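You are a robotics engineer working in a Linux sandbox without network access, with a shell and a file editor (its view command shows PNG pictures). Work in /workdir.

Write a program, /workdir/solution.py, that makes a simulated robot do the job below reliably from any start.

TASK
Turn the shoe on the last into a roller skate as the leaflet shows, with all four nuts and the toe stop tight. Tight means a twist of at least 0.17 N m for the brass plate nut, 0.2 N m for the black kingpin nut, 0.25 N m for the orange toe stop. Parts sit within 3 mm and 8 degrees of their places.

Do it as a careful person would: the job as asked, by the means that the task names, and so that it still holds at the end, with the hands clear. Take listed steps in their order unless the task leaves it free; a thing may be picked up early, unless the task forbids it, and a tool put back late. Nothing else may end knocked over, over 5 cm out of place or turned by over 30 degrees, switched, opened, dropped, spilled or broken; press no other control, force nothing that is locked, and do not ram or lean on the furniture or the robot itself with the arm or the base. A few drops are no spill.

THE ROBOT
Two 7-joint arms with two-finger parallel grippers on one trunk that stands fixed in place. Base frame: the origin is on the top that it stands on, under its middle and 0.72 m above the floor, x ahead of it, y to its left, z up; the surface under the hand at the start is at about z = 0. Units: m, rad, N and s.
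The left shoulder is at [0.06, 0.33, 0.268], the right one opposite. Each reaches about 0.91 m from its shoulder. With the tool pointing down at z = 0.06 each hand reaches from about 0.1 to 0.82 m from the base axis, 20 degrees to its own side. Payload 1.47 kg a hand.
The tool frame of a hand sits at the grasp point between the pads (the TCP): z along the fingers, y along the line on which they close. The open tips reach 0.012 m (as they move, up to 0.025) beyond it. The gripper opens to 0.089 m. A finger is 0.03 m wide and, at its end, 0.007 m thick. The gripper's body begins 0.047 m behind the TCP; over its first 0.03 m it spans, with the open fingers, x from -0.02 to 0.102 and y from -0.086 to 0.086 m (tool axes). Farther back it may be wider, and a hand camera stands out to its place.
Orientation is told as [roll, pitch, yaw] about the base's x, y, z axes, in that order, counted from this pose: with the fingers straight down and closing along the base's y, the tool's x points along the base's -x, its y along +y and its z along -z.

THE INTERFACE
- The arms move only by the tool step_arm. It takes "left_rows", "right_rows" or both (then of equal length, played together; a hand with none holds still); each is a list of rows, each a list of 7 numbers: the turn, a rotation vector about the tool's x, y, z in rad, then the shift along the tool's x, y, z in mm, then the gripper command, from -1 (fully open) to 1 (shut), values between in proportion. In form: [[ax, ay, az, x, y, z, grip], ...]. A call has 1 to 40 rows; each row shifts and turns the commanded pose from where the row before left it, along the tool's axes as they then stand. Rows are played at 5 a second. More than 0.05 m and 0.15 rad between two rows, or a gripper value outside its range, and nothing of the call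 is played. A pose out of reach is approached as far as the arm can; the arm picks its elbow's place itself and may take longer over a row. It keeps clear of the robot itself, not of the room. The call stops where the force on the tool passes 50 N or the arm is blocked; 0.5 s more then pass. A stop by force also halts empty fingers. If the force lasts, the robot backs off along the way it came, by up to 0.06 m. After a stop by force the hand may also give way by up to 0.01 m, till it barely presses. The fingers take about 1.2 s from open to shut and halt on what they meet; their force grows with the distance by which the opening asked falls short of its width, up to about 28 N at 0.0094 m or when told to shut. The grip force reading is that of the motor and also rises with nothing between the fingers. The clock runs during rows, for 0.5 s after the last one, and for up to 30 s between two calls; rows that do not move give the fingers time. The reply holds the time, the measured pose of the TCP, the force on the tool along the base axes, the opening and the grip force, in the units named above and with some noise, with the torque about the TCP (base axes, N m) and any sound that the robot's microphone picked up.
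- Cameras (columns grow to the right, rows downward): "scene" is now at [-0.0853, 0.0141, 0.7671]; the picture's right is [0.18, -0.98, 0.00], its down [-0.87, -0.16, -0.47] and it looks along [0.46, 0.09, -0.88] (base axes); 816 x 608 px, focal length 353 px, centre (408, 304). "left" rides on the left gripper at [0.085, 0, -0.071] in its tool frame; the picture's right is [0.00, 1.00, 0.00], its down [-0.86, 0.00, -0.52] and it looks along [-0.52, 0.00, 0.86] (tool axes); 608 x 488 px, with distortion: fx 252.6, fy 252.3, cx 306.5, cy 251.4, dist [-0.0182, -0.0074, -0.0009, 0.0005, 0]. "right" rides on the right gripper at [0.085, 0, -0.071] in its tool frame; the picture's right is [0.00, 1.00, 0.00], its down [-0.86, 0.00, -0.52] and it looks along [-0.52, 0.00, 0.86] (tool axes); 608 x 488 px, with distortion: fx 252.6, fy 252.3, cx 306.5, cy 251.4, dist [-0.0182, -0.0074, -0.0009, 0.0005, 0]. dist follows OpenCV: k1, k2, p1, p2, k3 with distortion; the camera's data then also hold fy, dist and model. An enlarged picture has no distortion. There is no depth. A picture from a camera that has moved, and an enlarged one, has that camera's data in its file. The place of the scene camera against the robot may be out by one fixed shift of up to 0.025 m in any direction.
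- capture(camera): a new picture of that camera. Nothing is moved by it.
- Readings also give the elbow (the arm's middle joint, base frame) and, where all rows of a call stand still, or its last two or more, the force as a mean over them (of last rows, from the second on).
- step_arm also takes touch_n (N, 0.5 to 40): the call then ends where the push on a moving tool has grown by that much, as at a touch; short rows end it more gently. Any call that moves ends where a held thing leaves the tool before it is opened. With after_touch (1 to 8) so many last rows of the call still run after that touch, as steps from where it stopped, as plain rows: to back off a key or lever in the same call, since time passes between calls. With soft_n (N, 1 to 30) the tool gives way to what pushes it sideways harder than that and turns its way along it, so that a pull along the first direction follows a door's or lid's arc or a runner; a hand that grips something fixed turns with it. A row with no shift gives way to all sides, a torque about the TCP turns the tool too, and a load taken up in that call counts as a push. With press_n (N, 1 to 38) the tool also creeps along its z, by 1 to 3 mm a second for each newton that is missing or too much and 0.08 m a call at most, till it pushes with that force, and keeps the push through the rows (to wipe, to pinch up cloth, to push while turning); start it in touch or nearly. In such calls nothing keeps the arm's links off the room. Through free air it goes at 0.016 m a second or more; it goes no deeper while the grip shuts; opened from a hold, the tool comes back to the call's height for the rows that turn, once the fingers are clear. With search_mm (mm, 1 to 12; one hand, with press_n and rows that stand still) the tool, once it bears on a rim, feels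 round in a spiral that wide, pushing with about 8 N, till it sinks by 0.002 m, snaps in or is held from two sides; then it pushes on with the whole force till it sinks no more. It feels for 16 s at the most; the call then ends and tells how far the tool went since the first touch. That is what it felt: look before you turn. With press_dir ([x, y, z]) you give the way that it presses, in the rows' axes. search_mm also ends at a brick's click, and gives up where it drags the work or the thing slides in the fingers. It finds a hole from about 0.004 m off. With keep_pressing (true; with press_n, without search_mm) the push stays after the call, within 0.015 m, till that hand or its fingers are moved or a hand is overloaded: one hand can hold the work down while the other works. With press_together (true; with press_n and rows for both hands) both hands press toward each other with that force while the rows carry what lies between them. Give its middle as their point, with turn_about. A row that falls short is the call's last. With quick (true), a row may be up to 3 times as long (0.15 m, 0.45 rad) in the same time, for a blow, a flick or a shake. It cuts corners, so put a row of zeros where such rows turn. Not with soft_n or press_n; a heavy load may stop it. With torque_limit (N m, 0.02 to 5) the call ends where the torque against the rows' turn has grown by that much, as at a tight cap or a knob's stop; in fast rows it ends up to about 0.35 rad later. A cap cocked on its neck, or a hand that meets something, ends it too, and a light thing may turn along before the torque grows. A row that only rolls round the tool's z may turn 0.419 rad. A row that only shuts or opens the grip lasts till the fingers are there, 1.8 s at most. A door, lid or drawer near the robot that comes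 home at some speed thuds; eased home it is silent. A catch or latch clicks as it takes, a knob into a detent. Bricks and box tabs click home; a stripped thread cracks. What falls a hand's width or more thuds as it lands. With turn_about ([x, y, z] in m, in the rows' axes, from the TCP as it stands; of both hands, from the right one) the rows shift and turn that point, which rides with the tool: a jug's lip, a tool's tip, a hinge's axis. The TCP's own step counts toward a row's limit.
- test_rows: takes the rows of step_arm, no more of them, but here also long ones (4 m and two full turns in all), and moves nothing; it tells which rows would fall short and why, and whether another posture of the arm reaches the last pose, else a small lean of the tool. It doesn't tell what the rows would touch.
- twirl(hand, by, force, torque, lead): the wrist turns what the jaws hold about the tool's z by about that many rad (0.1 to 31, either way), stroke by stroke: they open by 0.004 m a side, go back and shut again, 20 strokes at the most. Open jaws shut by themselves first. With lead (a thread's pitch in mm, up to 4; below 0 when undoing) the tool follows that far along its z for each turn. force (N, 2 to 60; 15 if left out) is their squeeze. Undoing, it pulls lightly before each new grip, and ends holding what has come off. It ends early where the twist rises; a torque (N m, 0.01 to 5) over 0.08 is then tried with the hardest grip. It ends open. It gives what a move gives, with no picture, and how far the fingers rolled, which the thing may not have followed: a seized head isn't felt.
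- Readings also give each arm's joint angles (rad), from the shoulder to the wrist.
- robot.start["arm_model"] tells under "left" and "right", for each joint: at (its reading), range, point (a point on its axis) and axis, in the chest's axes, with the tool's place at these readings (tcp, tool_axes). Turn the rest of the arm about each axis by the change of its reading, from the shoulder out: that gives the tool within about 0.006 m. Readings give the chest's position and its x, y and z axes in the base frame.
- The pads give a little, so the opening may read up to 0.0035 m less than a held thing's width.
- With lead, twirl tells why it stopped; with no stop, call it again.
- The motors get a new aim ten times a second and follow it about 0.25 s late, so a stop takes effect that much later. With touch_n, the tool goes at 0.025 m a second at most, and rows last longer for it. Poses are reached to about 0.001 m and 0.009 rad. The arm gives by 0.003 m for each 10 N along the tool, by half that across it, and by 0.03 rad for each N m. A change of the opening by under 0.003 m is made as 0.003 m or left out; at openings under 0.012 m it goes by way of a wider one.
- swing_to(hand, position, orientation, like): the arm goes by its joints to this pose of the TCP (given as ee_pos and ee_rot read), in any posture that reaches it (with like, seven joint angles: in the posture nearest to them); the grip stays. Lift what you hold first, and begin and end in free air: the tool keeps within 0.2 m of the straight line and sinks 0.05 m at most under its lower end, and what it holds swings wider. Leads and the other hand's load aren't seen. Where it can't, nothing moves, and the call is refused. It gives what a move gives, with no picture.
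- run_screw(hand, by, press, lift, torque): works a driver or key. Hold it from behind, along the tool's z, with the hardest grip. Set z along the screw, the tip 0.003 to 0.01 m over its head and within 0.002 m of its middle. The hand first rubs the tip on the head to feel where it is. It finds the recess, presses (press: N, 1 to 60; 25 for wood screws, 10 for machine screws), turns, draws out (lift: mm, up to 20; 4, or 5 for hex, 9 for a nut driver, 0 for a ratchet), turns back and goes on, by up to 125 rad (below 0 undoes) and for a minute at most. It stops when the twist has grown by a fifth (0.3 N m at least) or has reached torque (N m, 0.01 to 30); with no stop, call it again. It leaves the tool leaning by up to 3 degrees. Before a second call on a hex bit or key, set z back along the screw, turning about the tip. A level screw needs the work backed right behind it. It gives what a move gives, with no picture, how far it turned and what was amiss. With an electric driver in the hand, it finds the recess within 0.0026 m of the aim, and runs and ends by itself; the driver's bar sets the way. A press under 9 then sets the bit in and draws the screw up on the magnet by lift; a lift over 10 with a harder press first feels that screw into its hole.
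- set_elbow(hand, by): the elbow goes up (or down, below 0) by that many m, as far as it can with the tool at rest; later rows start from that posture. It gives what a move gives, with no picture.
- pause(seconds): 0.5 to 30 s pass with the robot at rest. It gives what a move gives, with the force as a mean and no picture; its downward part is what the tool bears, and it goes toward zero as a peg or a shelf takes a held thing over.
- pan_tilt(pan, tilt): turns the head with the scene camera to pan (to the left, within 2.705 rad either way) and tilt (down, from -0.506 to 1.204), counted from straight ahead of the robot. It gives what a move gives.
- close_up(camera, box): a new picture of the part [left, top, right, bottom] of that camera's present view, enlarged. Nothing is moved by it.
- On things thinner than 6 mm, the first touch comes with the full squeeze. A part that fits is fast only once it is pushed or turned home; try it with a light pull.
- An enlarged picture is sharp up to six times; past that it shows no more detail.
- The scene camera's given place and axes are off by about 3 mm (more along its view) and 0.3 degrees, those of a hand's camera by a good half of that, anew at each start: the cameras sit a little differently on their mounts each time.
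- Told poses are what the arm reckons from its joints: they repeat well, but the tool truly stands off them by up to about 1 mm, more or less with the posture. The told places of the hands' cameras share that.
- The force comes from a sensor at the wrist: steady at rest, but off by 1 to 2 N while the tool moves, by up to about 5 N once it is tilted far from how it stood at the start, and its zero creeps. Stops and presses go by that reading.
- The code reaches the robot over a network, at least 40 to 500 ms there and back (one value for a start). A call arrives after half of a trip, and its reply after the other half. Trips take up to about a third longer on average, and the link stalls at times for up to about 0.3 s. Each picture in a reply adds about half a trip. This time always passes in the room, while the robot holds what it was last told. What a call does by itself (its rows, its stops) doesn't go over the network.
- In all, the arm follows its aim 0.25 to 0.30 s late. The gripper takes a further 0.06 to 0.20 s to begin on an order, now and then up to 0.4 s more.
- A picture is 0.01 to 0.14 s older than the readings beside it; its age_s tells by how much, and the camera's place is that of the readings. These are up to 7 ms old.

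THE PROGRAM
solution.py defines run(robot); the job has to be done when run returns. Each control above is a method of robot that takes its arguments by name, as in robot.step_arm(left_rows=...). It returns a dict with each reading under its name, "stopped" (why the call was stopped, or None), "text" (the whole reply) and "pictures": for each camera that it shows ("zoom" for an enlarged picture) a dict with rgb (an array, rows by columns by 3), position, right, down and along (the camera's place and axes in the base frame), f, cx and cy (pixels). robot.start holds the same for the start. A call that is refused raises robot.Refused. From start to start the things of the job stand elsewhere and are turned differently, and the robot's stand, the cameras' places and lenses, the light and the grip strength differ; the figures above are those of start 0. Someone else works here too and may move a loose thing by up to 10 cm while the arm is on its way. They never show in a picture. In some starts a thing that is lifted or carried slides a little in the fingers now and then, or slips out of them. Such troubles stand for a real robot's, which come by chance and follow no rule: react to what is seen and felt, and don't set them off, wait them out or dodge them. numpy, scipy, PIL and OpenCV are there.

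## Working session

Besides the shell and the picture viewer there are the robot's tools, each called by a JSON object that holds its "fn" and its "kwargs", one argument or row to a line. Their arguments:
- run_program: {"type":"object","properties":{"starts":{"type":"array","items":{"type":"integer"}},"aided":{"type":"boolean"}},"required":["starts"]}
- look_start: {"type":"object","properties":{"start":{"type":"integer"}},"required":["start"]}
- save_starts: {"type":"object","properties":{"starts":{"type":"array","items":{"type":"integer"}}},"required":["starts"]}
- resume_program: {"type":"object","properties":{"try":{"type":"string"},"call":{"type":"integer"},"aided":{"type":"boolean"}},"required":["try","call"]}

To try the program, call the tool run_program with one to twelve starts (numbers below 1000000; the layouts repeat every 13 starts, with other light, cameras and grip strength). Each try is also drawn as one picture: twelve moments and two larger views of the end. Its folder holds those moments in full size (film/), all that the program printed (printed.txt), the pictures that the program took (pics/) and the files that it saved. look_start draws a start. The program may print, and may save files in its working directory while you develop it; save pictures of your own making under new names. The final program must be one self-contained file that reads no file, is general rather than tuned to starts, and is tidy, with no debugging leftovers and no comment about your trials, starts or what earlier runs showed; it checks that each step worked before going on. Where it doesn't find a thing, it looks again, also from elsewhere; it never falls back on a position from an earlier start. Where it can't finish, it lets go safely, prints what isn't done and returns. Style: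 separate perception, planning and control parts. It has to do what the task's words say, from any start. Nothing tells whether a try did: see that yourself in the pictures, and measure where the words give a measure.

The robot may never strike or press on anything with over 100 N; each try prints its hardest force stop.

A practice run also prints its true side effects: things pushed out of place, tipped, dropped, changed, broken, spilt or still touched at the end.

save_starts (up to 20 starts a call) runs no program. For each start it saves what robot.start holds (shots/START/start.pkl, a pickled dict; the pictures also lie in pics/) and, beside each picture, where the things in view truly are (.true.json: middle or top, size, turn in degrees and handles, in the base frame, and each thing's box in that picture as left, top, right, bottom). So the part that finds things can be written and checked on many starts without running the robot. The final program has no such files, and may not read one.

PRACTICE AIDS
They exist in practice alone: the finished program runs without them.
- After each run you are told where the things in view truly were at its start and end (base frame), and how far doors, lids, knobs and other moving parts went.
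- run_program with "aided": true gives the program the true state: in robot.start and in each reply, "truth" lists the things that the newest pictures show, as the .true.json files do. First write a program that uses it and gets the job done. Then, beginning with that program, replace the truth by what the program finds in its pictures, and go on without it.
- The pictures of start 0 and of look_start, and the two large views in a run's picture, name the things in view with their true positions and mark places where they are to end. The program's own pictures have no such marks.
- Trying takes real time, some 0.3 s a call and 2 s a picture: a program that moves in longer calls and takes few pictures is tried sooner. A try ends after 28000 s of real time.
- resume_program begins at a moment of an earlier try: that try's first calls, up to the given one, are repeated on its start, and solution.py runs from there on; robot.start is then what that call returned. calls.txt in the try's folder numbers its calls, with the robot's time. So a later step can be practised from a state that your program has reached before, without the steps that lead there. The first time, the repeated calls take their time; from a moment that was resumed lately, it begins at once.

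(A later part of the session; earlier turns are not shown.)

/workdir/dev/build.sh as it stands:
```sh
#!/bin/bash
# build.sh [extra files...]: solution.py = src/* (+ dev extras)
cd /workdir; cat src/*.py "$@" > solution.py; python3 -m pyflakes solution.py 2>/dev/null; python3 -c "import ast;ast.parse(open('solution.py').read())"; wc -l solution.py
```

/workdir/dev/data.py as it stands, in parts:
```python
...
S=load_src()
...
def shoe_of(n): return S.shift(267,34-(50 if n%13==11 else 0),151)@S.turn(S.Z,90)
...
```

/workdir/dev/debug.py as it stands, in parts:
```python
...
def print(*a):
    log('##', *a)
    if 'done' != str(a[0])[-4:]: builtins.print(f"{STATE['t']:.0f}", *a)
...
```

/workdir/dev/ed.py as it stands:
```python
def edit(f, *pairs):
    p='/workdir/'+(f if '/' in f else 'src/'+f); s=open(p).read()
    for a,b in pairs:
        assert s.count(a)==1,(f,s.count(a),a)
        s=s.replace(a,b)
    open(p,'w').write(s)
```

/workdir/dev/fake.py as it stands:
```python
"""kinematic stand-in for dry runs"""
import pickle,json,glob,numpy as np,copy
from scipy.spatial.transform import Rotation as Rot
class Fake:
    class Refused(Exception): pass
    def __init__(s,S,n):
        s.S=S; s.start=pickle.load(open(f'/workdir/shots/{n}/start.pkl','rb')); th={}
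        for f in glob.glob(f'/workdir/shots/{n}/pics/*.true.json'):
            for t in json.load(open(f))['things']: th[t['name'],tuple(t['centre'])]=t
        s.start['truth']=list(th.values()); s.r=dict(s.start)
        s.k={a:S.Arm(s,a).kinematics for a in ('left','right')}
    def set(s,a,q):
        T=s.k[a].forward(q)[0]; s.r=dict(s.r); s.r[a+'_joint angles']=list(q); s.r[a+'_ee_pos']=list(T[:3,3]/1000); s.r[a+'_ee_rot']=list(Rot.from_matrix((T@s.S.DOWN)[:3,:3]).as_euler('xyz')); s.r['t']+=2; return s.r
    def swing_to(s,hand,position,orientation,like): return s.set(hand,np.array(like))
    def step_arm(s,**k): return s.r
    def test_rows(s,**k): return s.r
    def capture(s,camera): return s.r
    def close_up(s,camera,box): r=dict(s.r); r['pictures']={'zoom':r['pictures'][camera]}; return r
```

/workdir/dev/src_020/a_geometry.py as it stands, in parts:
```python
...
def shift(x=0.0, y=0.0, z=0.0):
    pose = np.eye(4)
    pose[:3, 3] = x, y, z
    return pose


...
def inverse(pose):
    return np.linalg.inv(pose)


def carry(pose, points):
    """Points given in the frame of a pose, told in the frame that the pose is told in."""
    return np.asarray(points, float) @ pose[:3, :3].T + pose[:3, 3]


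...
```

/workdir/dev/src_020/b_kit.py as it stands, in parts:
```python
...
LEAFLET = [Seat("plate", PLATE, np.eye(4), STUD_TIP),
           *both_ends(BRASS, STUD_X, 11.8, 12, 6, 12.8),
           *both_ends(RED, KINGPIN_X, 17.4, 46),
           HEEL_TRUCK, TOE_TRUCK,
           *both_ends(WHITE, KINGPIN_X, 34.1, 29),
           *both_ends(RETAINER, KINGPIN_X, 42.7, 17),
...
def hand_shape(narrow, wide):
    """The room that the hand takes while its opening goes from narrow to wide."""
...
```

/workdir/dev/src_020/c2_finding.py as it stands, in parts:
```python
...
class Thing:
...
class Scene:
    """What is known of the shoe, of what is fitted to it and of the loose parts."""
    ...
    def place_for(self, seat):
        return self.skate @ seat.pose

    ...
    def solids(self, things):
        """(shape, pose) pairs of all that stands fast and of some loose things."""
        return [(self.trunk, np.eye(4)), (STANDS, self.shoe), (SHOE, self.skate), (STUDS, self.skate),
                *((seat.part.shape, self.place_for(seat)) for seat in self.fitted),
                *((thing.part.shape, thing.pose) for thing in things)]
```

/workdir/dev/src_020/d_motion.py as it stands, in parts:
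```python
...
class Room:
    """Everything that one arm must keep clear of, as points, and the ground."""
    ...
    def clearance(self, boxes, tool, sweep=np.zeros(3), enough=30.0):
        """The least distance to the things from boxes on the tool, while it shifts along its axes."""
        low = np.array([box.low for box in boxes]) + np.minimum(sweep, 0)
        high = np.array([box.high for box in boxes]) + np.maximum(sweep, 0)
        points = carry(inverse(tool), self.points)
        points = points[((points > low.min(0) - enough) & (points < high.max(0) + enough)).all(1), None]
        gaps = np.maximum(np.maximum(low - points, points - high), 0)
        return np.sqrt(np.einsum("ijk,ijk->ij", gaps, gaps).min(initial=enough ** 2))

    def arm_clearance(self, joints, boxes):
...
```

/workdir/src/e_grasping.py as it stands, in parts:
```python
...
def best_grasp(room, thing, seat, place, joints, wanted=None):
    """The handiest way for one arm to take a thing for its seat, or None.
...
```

```bash
cd /workdir/dev; export OMP_NUM_THREADS=1; grep -n "4, 8, 20, 37" ../src/e_grasping.py; time python3 t_why.py; timeout 500 python3 t_near.py 10
```

```text
56:    leans = {side * lean for lean in (*range(0, 166, 15), 4, 8, 20, 37, 173) for side in (-1, 1)} | {180}
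retainer at the toe [363.8 -26.1  13.5] {'height': 4608, 'gap': 922, 'ok': 4} [(np.float64(6.6), np.float64(1.1), 15, [10.0, 0.0, 25.0], 'direct'), (np.float64(4.6), np.float64(1.1), 15, [10.0, 0.0, 25.0], 'direct'), (np.float64(3.5), np.float64(1.1), 15, [10.0, 0.0, 25.0], 'direct')]
retainer at the toe [400.  300.   13.5] {'height': 96, 'reach': 1, 'ok': 4} [(np.float64(8.0), np.float64(1.3), 0, [3.0, 0.0, 23.0], 'direct'), (np.float64(8.0), np.float64(1.3), 0, [3.0, 0.0, 23.0], 'direct'), (np.float64(8.0), np.float64(1.3), 0, [3.0, 0.0, 23.0], 'direct')]
retainer at the toe [300.3  60.7 153.5] {'gap': 9792} [(np.float64(0.0), np.float64(142.5), 0, [10.0, 0.0, 25.0], 'direct'), (np.float64(0.0), np.float64(142.5), 0, [10.0, 0.0, 25.0], 'direct'), (np.float64(0.0), np.float64(142.5), 0, [10.0, 0.0, 25.0], 'direct')]
brass nut at the toe [338.3 121.6  17. ] {'gap': 3934, 'height': 5856, 'ok': 2} [(np.float64(0.9), np.float64(1.5), 37, [10.0, 0.0, 23.0], 'let'), (np.float64(0.9), np.float64(1.5), 37, [10.0, 0.0, 23.0], 'let'), (np.float64(0.1), np.float64(1.1), 45, [-10.0, 0.0, 23.0], 'let')]
Still running in the background as job /tmp/bash_jobs.1000/c319c034f331 (pid 10207).
real	1m28.131s
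user	1m25.654s
sys	0m0.142s
```

```bash
cd /workdir/dev; export OMP_NUM_THREADS=1; cat > t_time.py <<'EOF'
from t_chain import *
import cProfile,pstats
k=10; seat=S.LEAFLET[k]; a=arms[0]
sc=S.Scene(shoe_of(13),[a.kinematics.shoulder for a in arms]); sc.fitted=S.LEAFLET[:k]
room=S.Room(a.kinematics,sc.ground,sc.solids([])+[(arms[1].parked,np.eye(4))])
print(len(room.points),len(S.hand_shape(26,38).skin))
for pose in (S.shift(190,60,13.5),S.shift(363.8,-26.1,13.5)):
    th=S.Thing(seat.part,pose)
    pr=cProfile.Profile(); pr.enable(); g=S.best_grasp(room,th,seat,sc.place_for(seat),a.parking); pr.disable()
    print(g and g.cost); pstats.Stats(pr).sort_stats('cumtime').print_stats(9)
EOF
python3 t_time.py | grep -v '^$' | cut -c1-130
```

```text
23885 14218
None
         2109143 function calls in 50.480 seconds
   Ordered by: cumulative time
   List reduced from 204 to 9 due to restriction <9>
   ncalls  tottime  percall  cumtime  percall filename:lineno(function)
        1    0.224    0.224   50.482   50.482 /workdir/src/e_grasping.py:161(best_grasp)
    14976   30.840    0.002   47.600    0.003 /workdir/src/d_motion.py:123(clearance)
      204    0.003    0.000    9.275    0.045 /workdir/src/e_grasping.py:166(sequel)
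      312    0.045    0.000    8.968    0.029 /workdir/src/e_grasping.py:71(seatings)
      204    0.000    0.000    8.968    0.044 {built-in method builtins.next}
     3430    0.012    0.000    7.987    0.002 {built-in method builtins.min}
     7776    0.028    0.000    7.654    0.001 /workdir/src/e_grasping.py:79(<genexpr>)
   114686    6.705    0.000    6.705    0.000 {method 'reduce' of 'numpy.ufunc' objects}
    14992    0.022    0.000    6.163    0.000 {method 'all' of 'numpy.ndarray' objects}
8.081277919334912
         1876451 function calls in 29.945 seconds
   Ordered by: cumulative time
   List reduced from 173 to 9 due to restriction <9>
   ncalls  tottime  percall  cumtime  percall filename:lineno(function)
        1    0.136    0.136   29.947   29.947 /workdir/src/e_grasping.py:161(best_grasp)
    11520   16.424    0.001   27.336    0.002 /workdir/src/d_motion.py:123(clearance)
      180    0.003    0.000    8.924    0.050 /workdir/src/e_grasping.py:166(sequel)
      183    0.000    0.000    8.740    0.048 {built-in method builtins.next}
      288    0.043    0.000    8.700    0.030 /workdir/src/e_grasping.py:71(seatings)
     3336    0.010    0.000    7.767    0.002 {built-in method builtins.min}
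     7776    0.028    0.000    7.425    0.001 /workdir/src/e_grasping.py:79(<genexpr>)
   100509    5.041    0.000    5.041    0.000 {method 'reduce' of 'numpy.ufunc' objects}
    11982    0.016    0.000    4.641    0.000 {method 'all' of 'numpy.ndarray' objects}
```

```bash
cd /workdir/dev; export OMP_NUM_THREADS=1; cat > e1.py <<'EOF'
from ed import edit
edit('d_motion.py',
("""        points = carry(inverse(tool), self.points)
        points = points[((points > low.min(0) - enough) & (points < high.max(0) + enough)).all(1), None]
        gaps = np.maximum(np.maximum(low - points, points - high), 0)
        return np.sqrt(np.einsum("ijk,ijk->ij", gaps, gaps).min(initial=enough ** 2))
""",
"""        for stride in (17, 1):              # a few of the points will often show a clash
            points = carry(inverse(tool), self.points[::stride])
            points = points[((points > low.min(0) - enough) & (points < high.max(0) + enough)).all(1), None]
            gaps = np.maximum(np.maximum(low - points, points - high), 0)
            gap = np.sqrt(np.einsum("ijk,ijk->ij", gaps, gaps).min(initial=enough ** 2))
            if gap == 0:
                break
        return gap
"""))
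EOF
python3 e1.py;  python3 t_time.py | grep -v '^$' | cut -c1-130
```

```text
23885 14218
None
         2306791 function calls in 13.160 seconds
   Ordered by: cumulative time
   List reduced from 204 to 9 due to restriction <9>
   ncalls  tottime  percall  cumtime  percall filename:lineno(function)
        1    0.073    0.073   13.162   13.162 /workdir/src/e_grasping.py:161(best_grasp)
    14976    5.215    0.000   10.523    0.001 /workdir/src/d_motion.py:123(clearance)
      204    0.003    0.000    8.473    0.042 /workdir/src/e_grasping.py:166(sequel)
      312    0.043    0.000    8.168    0.026 /workdir/src/e_grasping.py:71(seatings)
      204    0.000    0.000    8.168    0.040 {built-in method builtins.next}
     3430    0.010    0.000    7.194    0.002 {built-in method builtins.min}
     7776    0.024    0.000    6.848    0.001 /workdir/src/e_grasping.py:79(<genexpr>)
   132654    2.747    0.000    2.747    0.000 {method 'reduce' of 'numpy.ufunc' objects}
    19484    0.016    0.000    2.349    0.000 {method 'all' of 'numpy.ndarray' objects}
8.081277919334912
         2100279 function calls in 12.399 seconds
   Ordered by: cumulative time
   List reduced from 173 to 9 due to restriction <9>
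   ncalls  tottime  percall  cumtime  percall filename:lineno(function)
        1    0.056    0.056   12.401   12.401 /workdir/src/e_grasping.py:161(best_grasp)
    11520    4.743    0.000    9.913    0.001 /workdir/src/d_motion.py:123(clearance)
      180    0.002    0.000    8.267    0.046 /workdir/src/e_grasping.py:166(sequel)
      183    0.000    0.000    8.078    0.044 {built-in method builtins.next}
      288    0.041    0.000    8.042    0.028 /workdir/src/e_grasping.py:71(seatings)
     3336    0.010    0.000    7.120    0.002 {built-in method builtins.min}
     7776    0.023    0.000    6.767    0.001 /workdir/src/e_grasping.py:79(<genexpr>)
   120857    2.841    0.000    2.841    0.000 {method 'reduce' of 'numpy.ufunc' objects}
    17069    0.013    0.000    2.481    0.000 {method 'all' of 'numpy.ndarray' objects}
```

```bash
cd /workdir/dev; export OMP_NUM_THREADS=1; cat t_plan.py | head -40; sed -n 30,60p t_chain.py; cat t_flip.py
```

```text
from data import *
from fake import Fake
np.set_printoptions(precision=1,suppress=True,linewidth=190)
F='/workdir/dev/poses.pkl'
if not os.path.exists(F):
    P={}
    for n in STARTS:
        g=S.Ground(shoe_of(n)); P[n]=[]
        for t,w,zs in groups(n):
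            part=getattr(S,NAMES[t['name']]); c=np.array(t['centre'])*1000
            rough=S.shift(*c)@S.turn(S.Z,0 if part in S.ROUND else t['yaw'])
            th=S.locate(part,rough,[pic(e) for e in zs],g)
            P[n].append((NAMES[t['name']],th.pose,th.quality))
    pickle.dump(P,open(F,'wb'))
P=pickle.load(open(F,'rb'))
only=[int(a) for a in sys.argv[1:]] or STARTS
for n in only:
    r=Fake(S,n%13); arms=[S.Arm(r,s) for s in ('left','right')]
    sc=S.Scene(shoe_of(n),[a.kinematics.shoulder for a in arms]); sc.loose=[S.Thing(getattr(S,k),T,q) for k,T,q in P[n]]
    print('LAYOUT',n%13,len(sc.loose))
    for seat in S.LEAFLET:
        if not sc.lying(seat.part): sc.fitted.append(seat); continue
        th=sc.lying(seat.part)[0]; out=[]; t0=time.time()
        for a in sorted(arms,key=lambda a:abs(a.kinematics.shoulder[1]-th.place[1])):
            room=S.Room(a.kinematics,sc.ground,sc.solids([x for x in sc.loose if x is not th])+[(arms[a is arms[0]].parked,np.eye(4))])
            q=a.kinematics.raised(a.kinematics.posture(S.shift(*th.place[:2],320)@S.DOWN) if 0 else S.parking(a.kinematics),320)
            g=S.best_grasp(room,th,seat,sc.place_for(seat),q)
            if g is None: out.append(a.side+' none'); continue
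            s=next(S.seatings(room,seat,sc.place_for(seat),g.load,q),None)
            d='direct' if s else 'put' if next(S.put_downs(room,g.load,th.place),None) else 'STUCK'
            hand=S.hand_shape(round(g.load.width),round(g.opening))
            out.append(f"{a.side[0]} c{g.cost:.1f} tilt{S.tilt_of(g.tool@S.DOWN):.0f} lean{S.tilt_of(S.inverse(g.load.pose)@S.DOWN):.0f} at{g.load.place} op{g.opening:.0f} ru{g.run_up} sw{g.ready[2]:.1f} gap{room.clearance(hand.solids,g.tool):.1f} {d}"+(f" sg{room.clearance(S.hand_shape(round(th.part.width),round(th.part.width+6)).solids,s[0]):.1f}" if s else ''))
            if g.cost<5: break
        if len(out)>1 or S.tilt_of(th.pose)>1 and th.part is not S.TRUCK or g.cost>4: print(' ',seat.name[:14],th.place,f'{S.tilt_of(th.pose):.0f}',' | '.join(out),f'{time.time()-t0:.1f}s')
        sc.loose.remove(th); sc.fitted.append(seat)
if __name__=='__main__':
  for at,yaw in (((390,-235),-150),((373,-40),-40),((380,130),20),((230,-200),80)):
    for d in (-40,-90,-130,-172,-200,-235):
        print(at,yaw,chain(S.TRUCK,S.TOE_TRUCK,S.shift(*at,40)@S.turn(S.Z,yaw)@S.turn(S.Y,d)),flush=True)
from t_chain import *
import multiprocessing as mp
def one(a):
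    k,at=a; seat=S.LEAFLET[k]; return f"{seat.name[:5]} {at} "+chain(seat.part,seat,S.shift(*at,40)@S.turn(S.X,180))
with mp.Pool(2) as p:
    for r in p.imap(one,[(k,at) for k in (1,11) for at in ((421,273),(380,-200),(230,-250))]): print(r,flush=True)
```

```bash
cd /workdir/dev; export OMP_NUM_THREADS=1; (timeout 500 python3 t_plan.py 13 14 15 16 17 18 > /tmp/pa.txt &  timeout 500 python3 t_plan.py 19 20 21 22 24 25 > /tmp/pb.txt; wait); cat /tmp/pa.txt /tmp/pb.txt | cut -c1-210
```

```text
LAYOUT 0 15
  brass nut at t [176.1 221.   17.8] 6 l c4.5 tilt11 lean8 at[ 3.   0.  21.2] op33 ru85 sw-0.9 gap7.6 direct sg6.6 21.1s
  white cushion  [360.3 132.9  17. ] 0 l c4.0 tilt15 lean15 at[ 3.   0.  23.7] op34 ru85 sw0.0 gap6.8 direct sg2.8 5.3s
  black nut at t [280.2 228.8  17.3] 0 l c4.9 tilt15 lean15 at[ 3.   0.  23.3] op37 ru85 sw0.0 gap3.8 direct sg9.1 8.0s
LAYOUT 1 15
  red cushion at [477.2 359.4  11.4] 32 l c1.4 tilt32 lean0 at[ 3.   0.  21.6] op36 ru85 sw0.0 gap30.0 direct sg4.4 0.7s
  truck at the t [ 205.8 -199.7   37.9] 24 r c7.7 tilt1 lean25 at[ 0.  47.  35.9] op41 ru100 sw0.0 gap18.1 put | l c7.8 tilt1 lean25 at[ 0.  47.  35.9] op41 ru100 sw0.0 gap18.1 put 0.9s
  white cushion  [474.7  14.   11.8] 44 l c2.5 tilt36 lean8 at[ 3.   0.  21.7] op34 ru85 sw0.0 gap30.0 direct sg1.6 1.2s
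  white cushion  [181.9 292.4  17. ] 0 l c4.9 tilt20 lean20 at[10.   0.  21.7] op34 ru85 sw0.0 gap12.1 direct sg1.4 17.7s
  black nut at t [474.6 238.   12.8] 41 l c1.8 tilt41 lean0 at[ 3.   0.  21.3] op37 ru85 sw0.0 gap30.0 direct sg6.4 0.8s
LAYOUT 2 15
  brass nut at t [363.1 484.2  10.4] 89 l c14.1 tilt59 lean30 at[-10.    0.   21.2] op33 ru85 sw0.0 gap30.0 put | right none 5.8s
LAYOUT 3 15
  truck at the t [ 317.9 -263.2   38. ] 24 r c7.4 tilt1 lean25 at[  0.  -47.   35.9] op41 ru100 sw0.0 gap30.0 put | l c7.7 tilt1 lean25 at[ -0.  -47.   35.9] op41 ru100 sw0.0 gap17.8 put 1.1s
  black nut at t [175.9 310.9  17.3] 0 l c5.4 tilt15 lean15 at[ 3.   0.  23.3] op37 ru85 sw0.9 gap19.4 direct sg9.1 | r c13.8 tilt30 lean30 at[10.   0.  23.3] op37 ru85 sw0.0 gap9.7 put 21.7s
LAYOUT 4 15
  brass nut at t [184.  321.5  17. ] 0 l c5.9 tilt15 lean15 at[ 3.   0.  23.2] op33 ru85 sw0.9 gap19.9 direct sg6.0 | r c13.1 tilt30 lean30 at[10.   0.  23.2] op33 ru85 sw0.0 gap16.4 put 29.6s
LAYOUT 5 15
  brass nut at t [477.1  75.1  11. ] 37 l c2.3 tilt29 lean8 at[ 3.   0.  21.2] op33 ru85 sw0.0 gap30.0 direct sg5.8 1.3s
  red cushion at [484.4 393.7  11.9] 89 l c16.1 tilt44 lean45 at[-4.   0.  21.6] op36 ru85 sw0.0 gap30.0 put | right none 6.6s
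  red cushion at [235.5 478.8  12.2] 39 l c1.6 tilt39 lean0 at[ 3.   0.  21.6] op36 ru85 sw0.0 gap25.6 direct sg4.4 0.6s
  white cushion  [175.3 102.4  17. ] 0 l c4.3 tilt15 lean15 at[-4.   0.  23.7] op34 ru85 sw0.0 gap11.0 direct sg2.8 6.3s
LAYOUT 6 15
  black nut at t [196.3 360.7  17.3] 0 l c4.7 tilt20 lean20 at[10.   0.  21.3] op37 ru85 sw0.0 gap25.7 direct sg7.2 28.9s
LAYOUT 7 15
  brass nut at t [172.6 194.1  17. ] 0 l c5.8 tilt4 lean4 at[-10.    0.   21.2] op33 ru85 sw0.9 gap2.7 direct sg5.9 | right none 27.5s
  truck at the h [ 399.1 -374.5   35.6] 50 r c4.2 tilt50 lean0 at[-14.    0.   22.2] op26 ru100 sw0.0 gap30.0 direct sg1.8 0.4s
LAYOUT 8 15
  brass nut at t [175.3 154.5  17. ] 0 l c5.5 tilt8 lean8 at[-10.    0.   21.2] op33 ru105 sw0.9 gap6.9 direct sg4.8 | right none 20.7s
  truck at the t [ 325.4 -148.2   38. ] 24 r c7.6 tilt1 lean25 at[ -0.  -47.   35.9] op41 ru100 sw0.0 gap30.0 put | l c7.7 tilt1 lean25 at[ 0.  47.  35.9] op41 ru100 sw0.0 gap30.0 put 0.9s
  black nut at t [476.8 208.8  12.3] 90 l c16.0 tilt45 lean45 at[-4.   0.  21.3] op37 ru85 sw0.0 gap30.0 put | r c21.3 tilt0 lean90 at[-10.    0.   21.3] op37 ru85 sw0.0 gap30.0 put 4.5s
  black nut at t [176.6 261.   17.3] 0 l c4.9 tilt20 lean20 at[10.   0.  21.3] op37 ru85 sw0.0 gap18.6 direct sg8.6 23.6s
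  toe stop [ 240.7 -436.6   16. ] 180 r c31.5 tilt60 lean120 at[-3.1  0.  16.4] op54 ru100 sw0.0 gap30.0 put | l c34.2 tilt45 lean135 at[-4.3  0.  14.8] op54 ru100 sw0.0 gap24.6 put 5.4s
LAYOUT 9 15
  brass nut at t [477.  140.9  11. ] 37 l c2.7 tilt37 lean0 at[ 3.   0.  23.2] op33 ru85 sw0.0 gap23.2 direct sg6.4 2.0s
  truck at the h [ 320.5 -332.3   38.1] 24 r c7.4 tilt1 lean25 at[  0.  -47.   35.9] op41 ru100 sw0.0 gap30.0 put | l c7.8 tilt1 lean25 at[ -0.  -47.   35.9] op41 ru100 sw0.0 gap29.8 put 1.0s
  white cushion  [182.1 230.3  17. ] 0 l c4.6 tilt8 lean8 at[-4.   0.  21.7] op34 ru85 sw0.9 gap7.5 direct sg1.6 20.6s
LAYOUT 11 15
  red cushion at [196.5 308.4  17. ] 0 l c4.8 tilt20 lean20 at[10.   0.  21.6] op36 ru85 sw0.0 gap23.4 direct sg3.2 28.1s
  truck at the t [ 217.1 -193.    38. ] 24 r c8.3 tilt11 lean35 at[-0.  47.  35.9] op41 ru100 sw0.0 gap14.4 put | l c8.5 tilt11 lean35 at[-0.  47.  35.9] op41 ru100 sw0.0 gap14.4 put 0.9s
  white cushion  [274.7 438.2  10.8] 90 l c14.2 tilt60 lean30 at[-10.    0.   21.7] op34 ru85 sw0.0 gap29.2 put | r c36.6 tilt47 lean135 at[-10.    0.   23.7] op29 ru85 sw0.0 gap14.9 put 5.7s
LAYOUT 12 15
  white cushion  [196.9 322.6  17. ] 0 l c4.8 tilt20 lean20 at[10.   0.  21.7] op34 ru85 sw0.0 gap24.4 direct sg1.4 28.5s
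  black nut at t [198.  236.2  17.3] 0 l c4.1 tilt4 lean4 at[ 3.   0.  21.3] op37 ru85 sw0.9 gap3.9 direct sg6.8 15.7s
```

```bash
cd /workdir; dev/build.sh; rm -rf dev/src_021; cp -r src dev/src_021; head -30 solution.py
```

```text
2136 solution.py
"""Builds a roller skate on the shoe that sits on the last, step by step as the leaflet shows.

Lengths are in mm and angles in degrees, except for joint angles (rad) and at the robot's
interface.  A pose is a 4 x 4 matrix.  The file has five parts: geometry, the kit, perception,
planning and control.
"""
import itertools
from collections import Counter
from dataclasses import dataclass, field
from functools import cached_property, lru_cache

import cv2
import numpy as np
from scipy.linalg import eigvalsh
from scipy.spatial.transform import Rotation


class Trouble(Exception):
    """Something did not work out; the text says what."""


# =================================================================================================
# Geometry
# =================================================================================================

X, Y, Z = np.eye(3)
DOWN = np.diag([-1.0, 1.0, -1.0, 1.0])      # the tool, pointing down and closing along y


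def shift(x=0.0, y=0.0, z=0.0):
```

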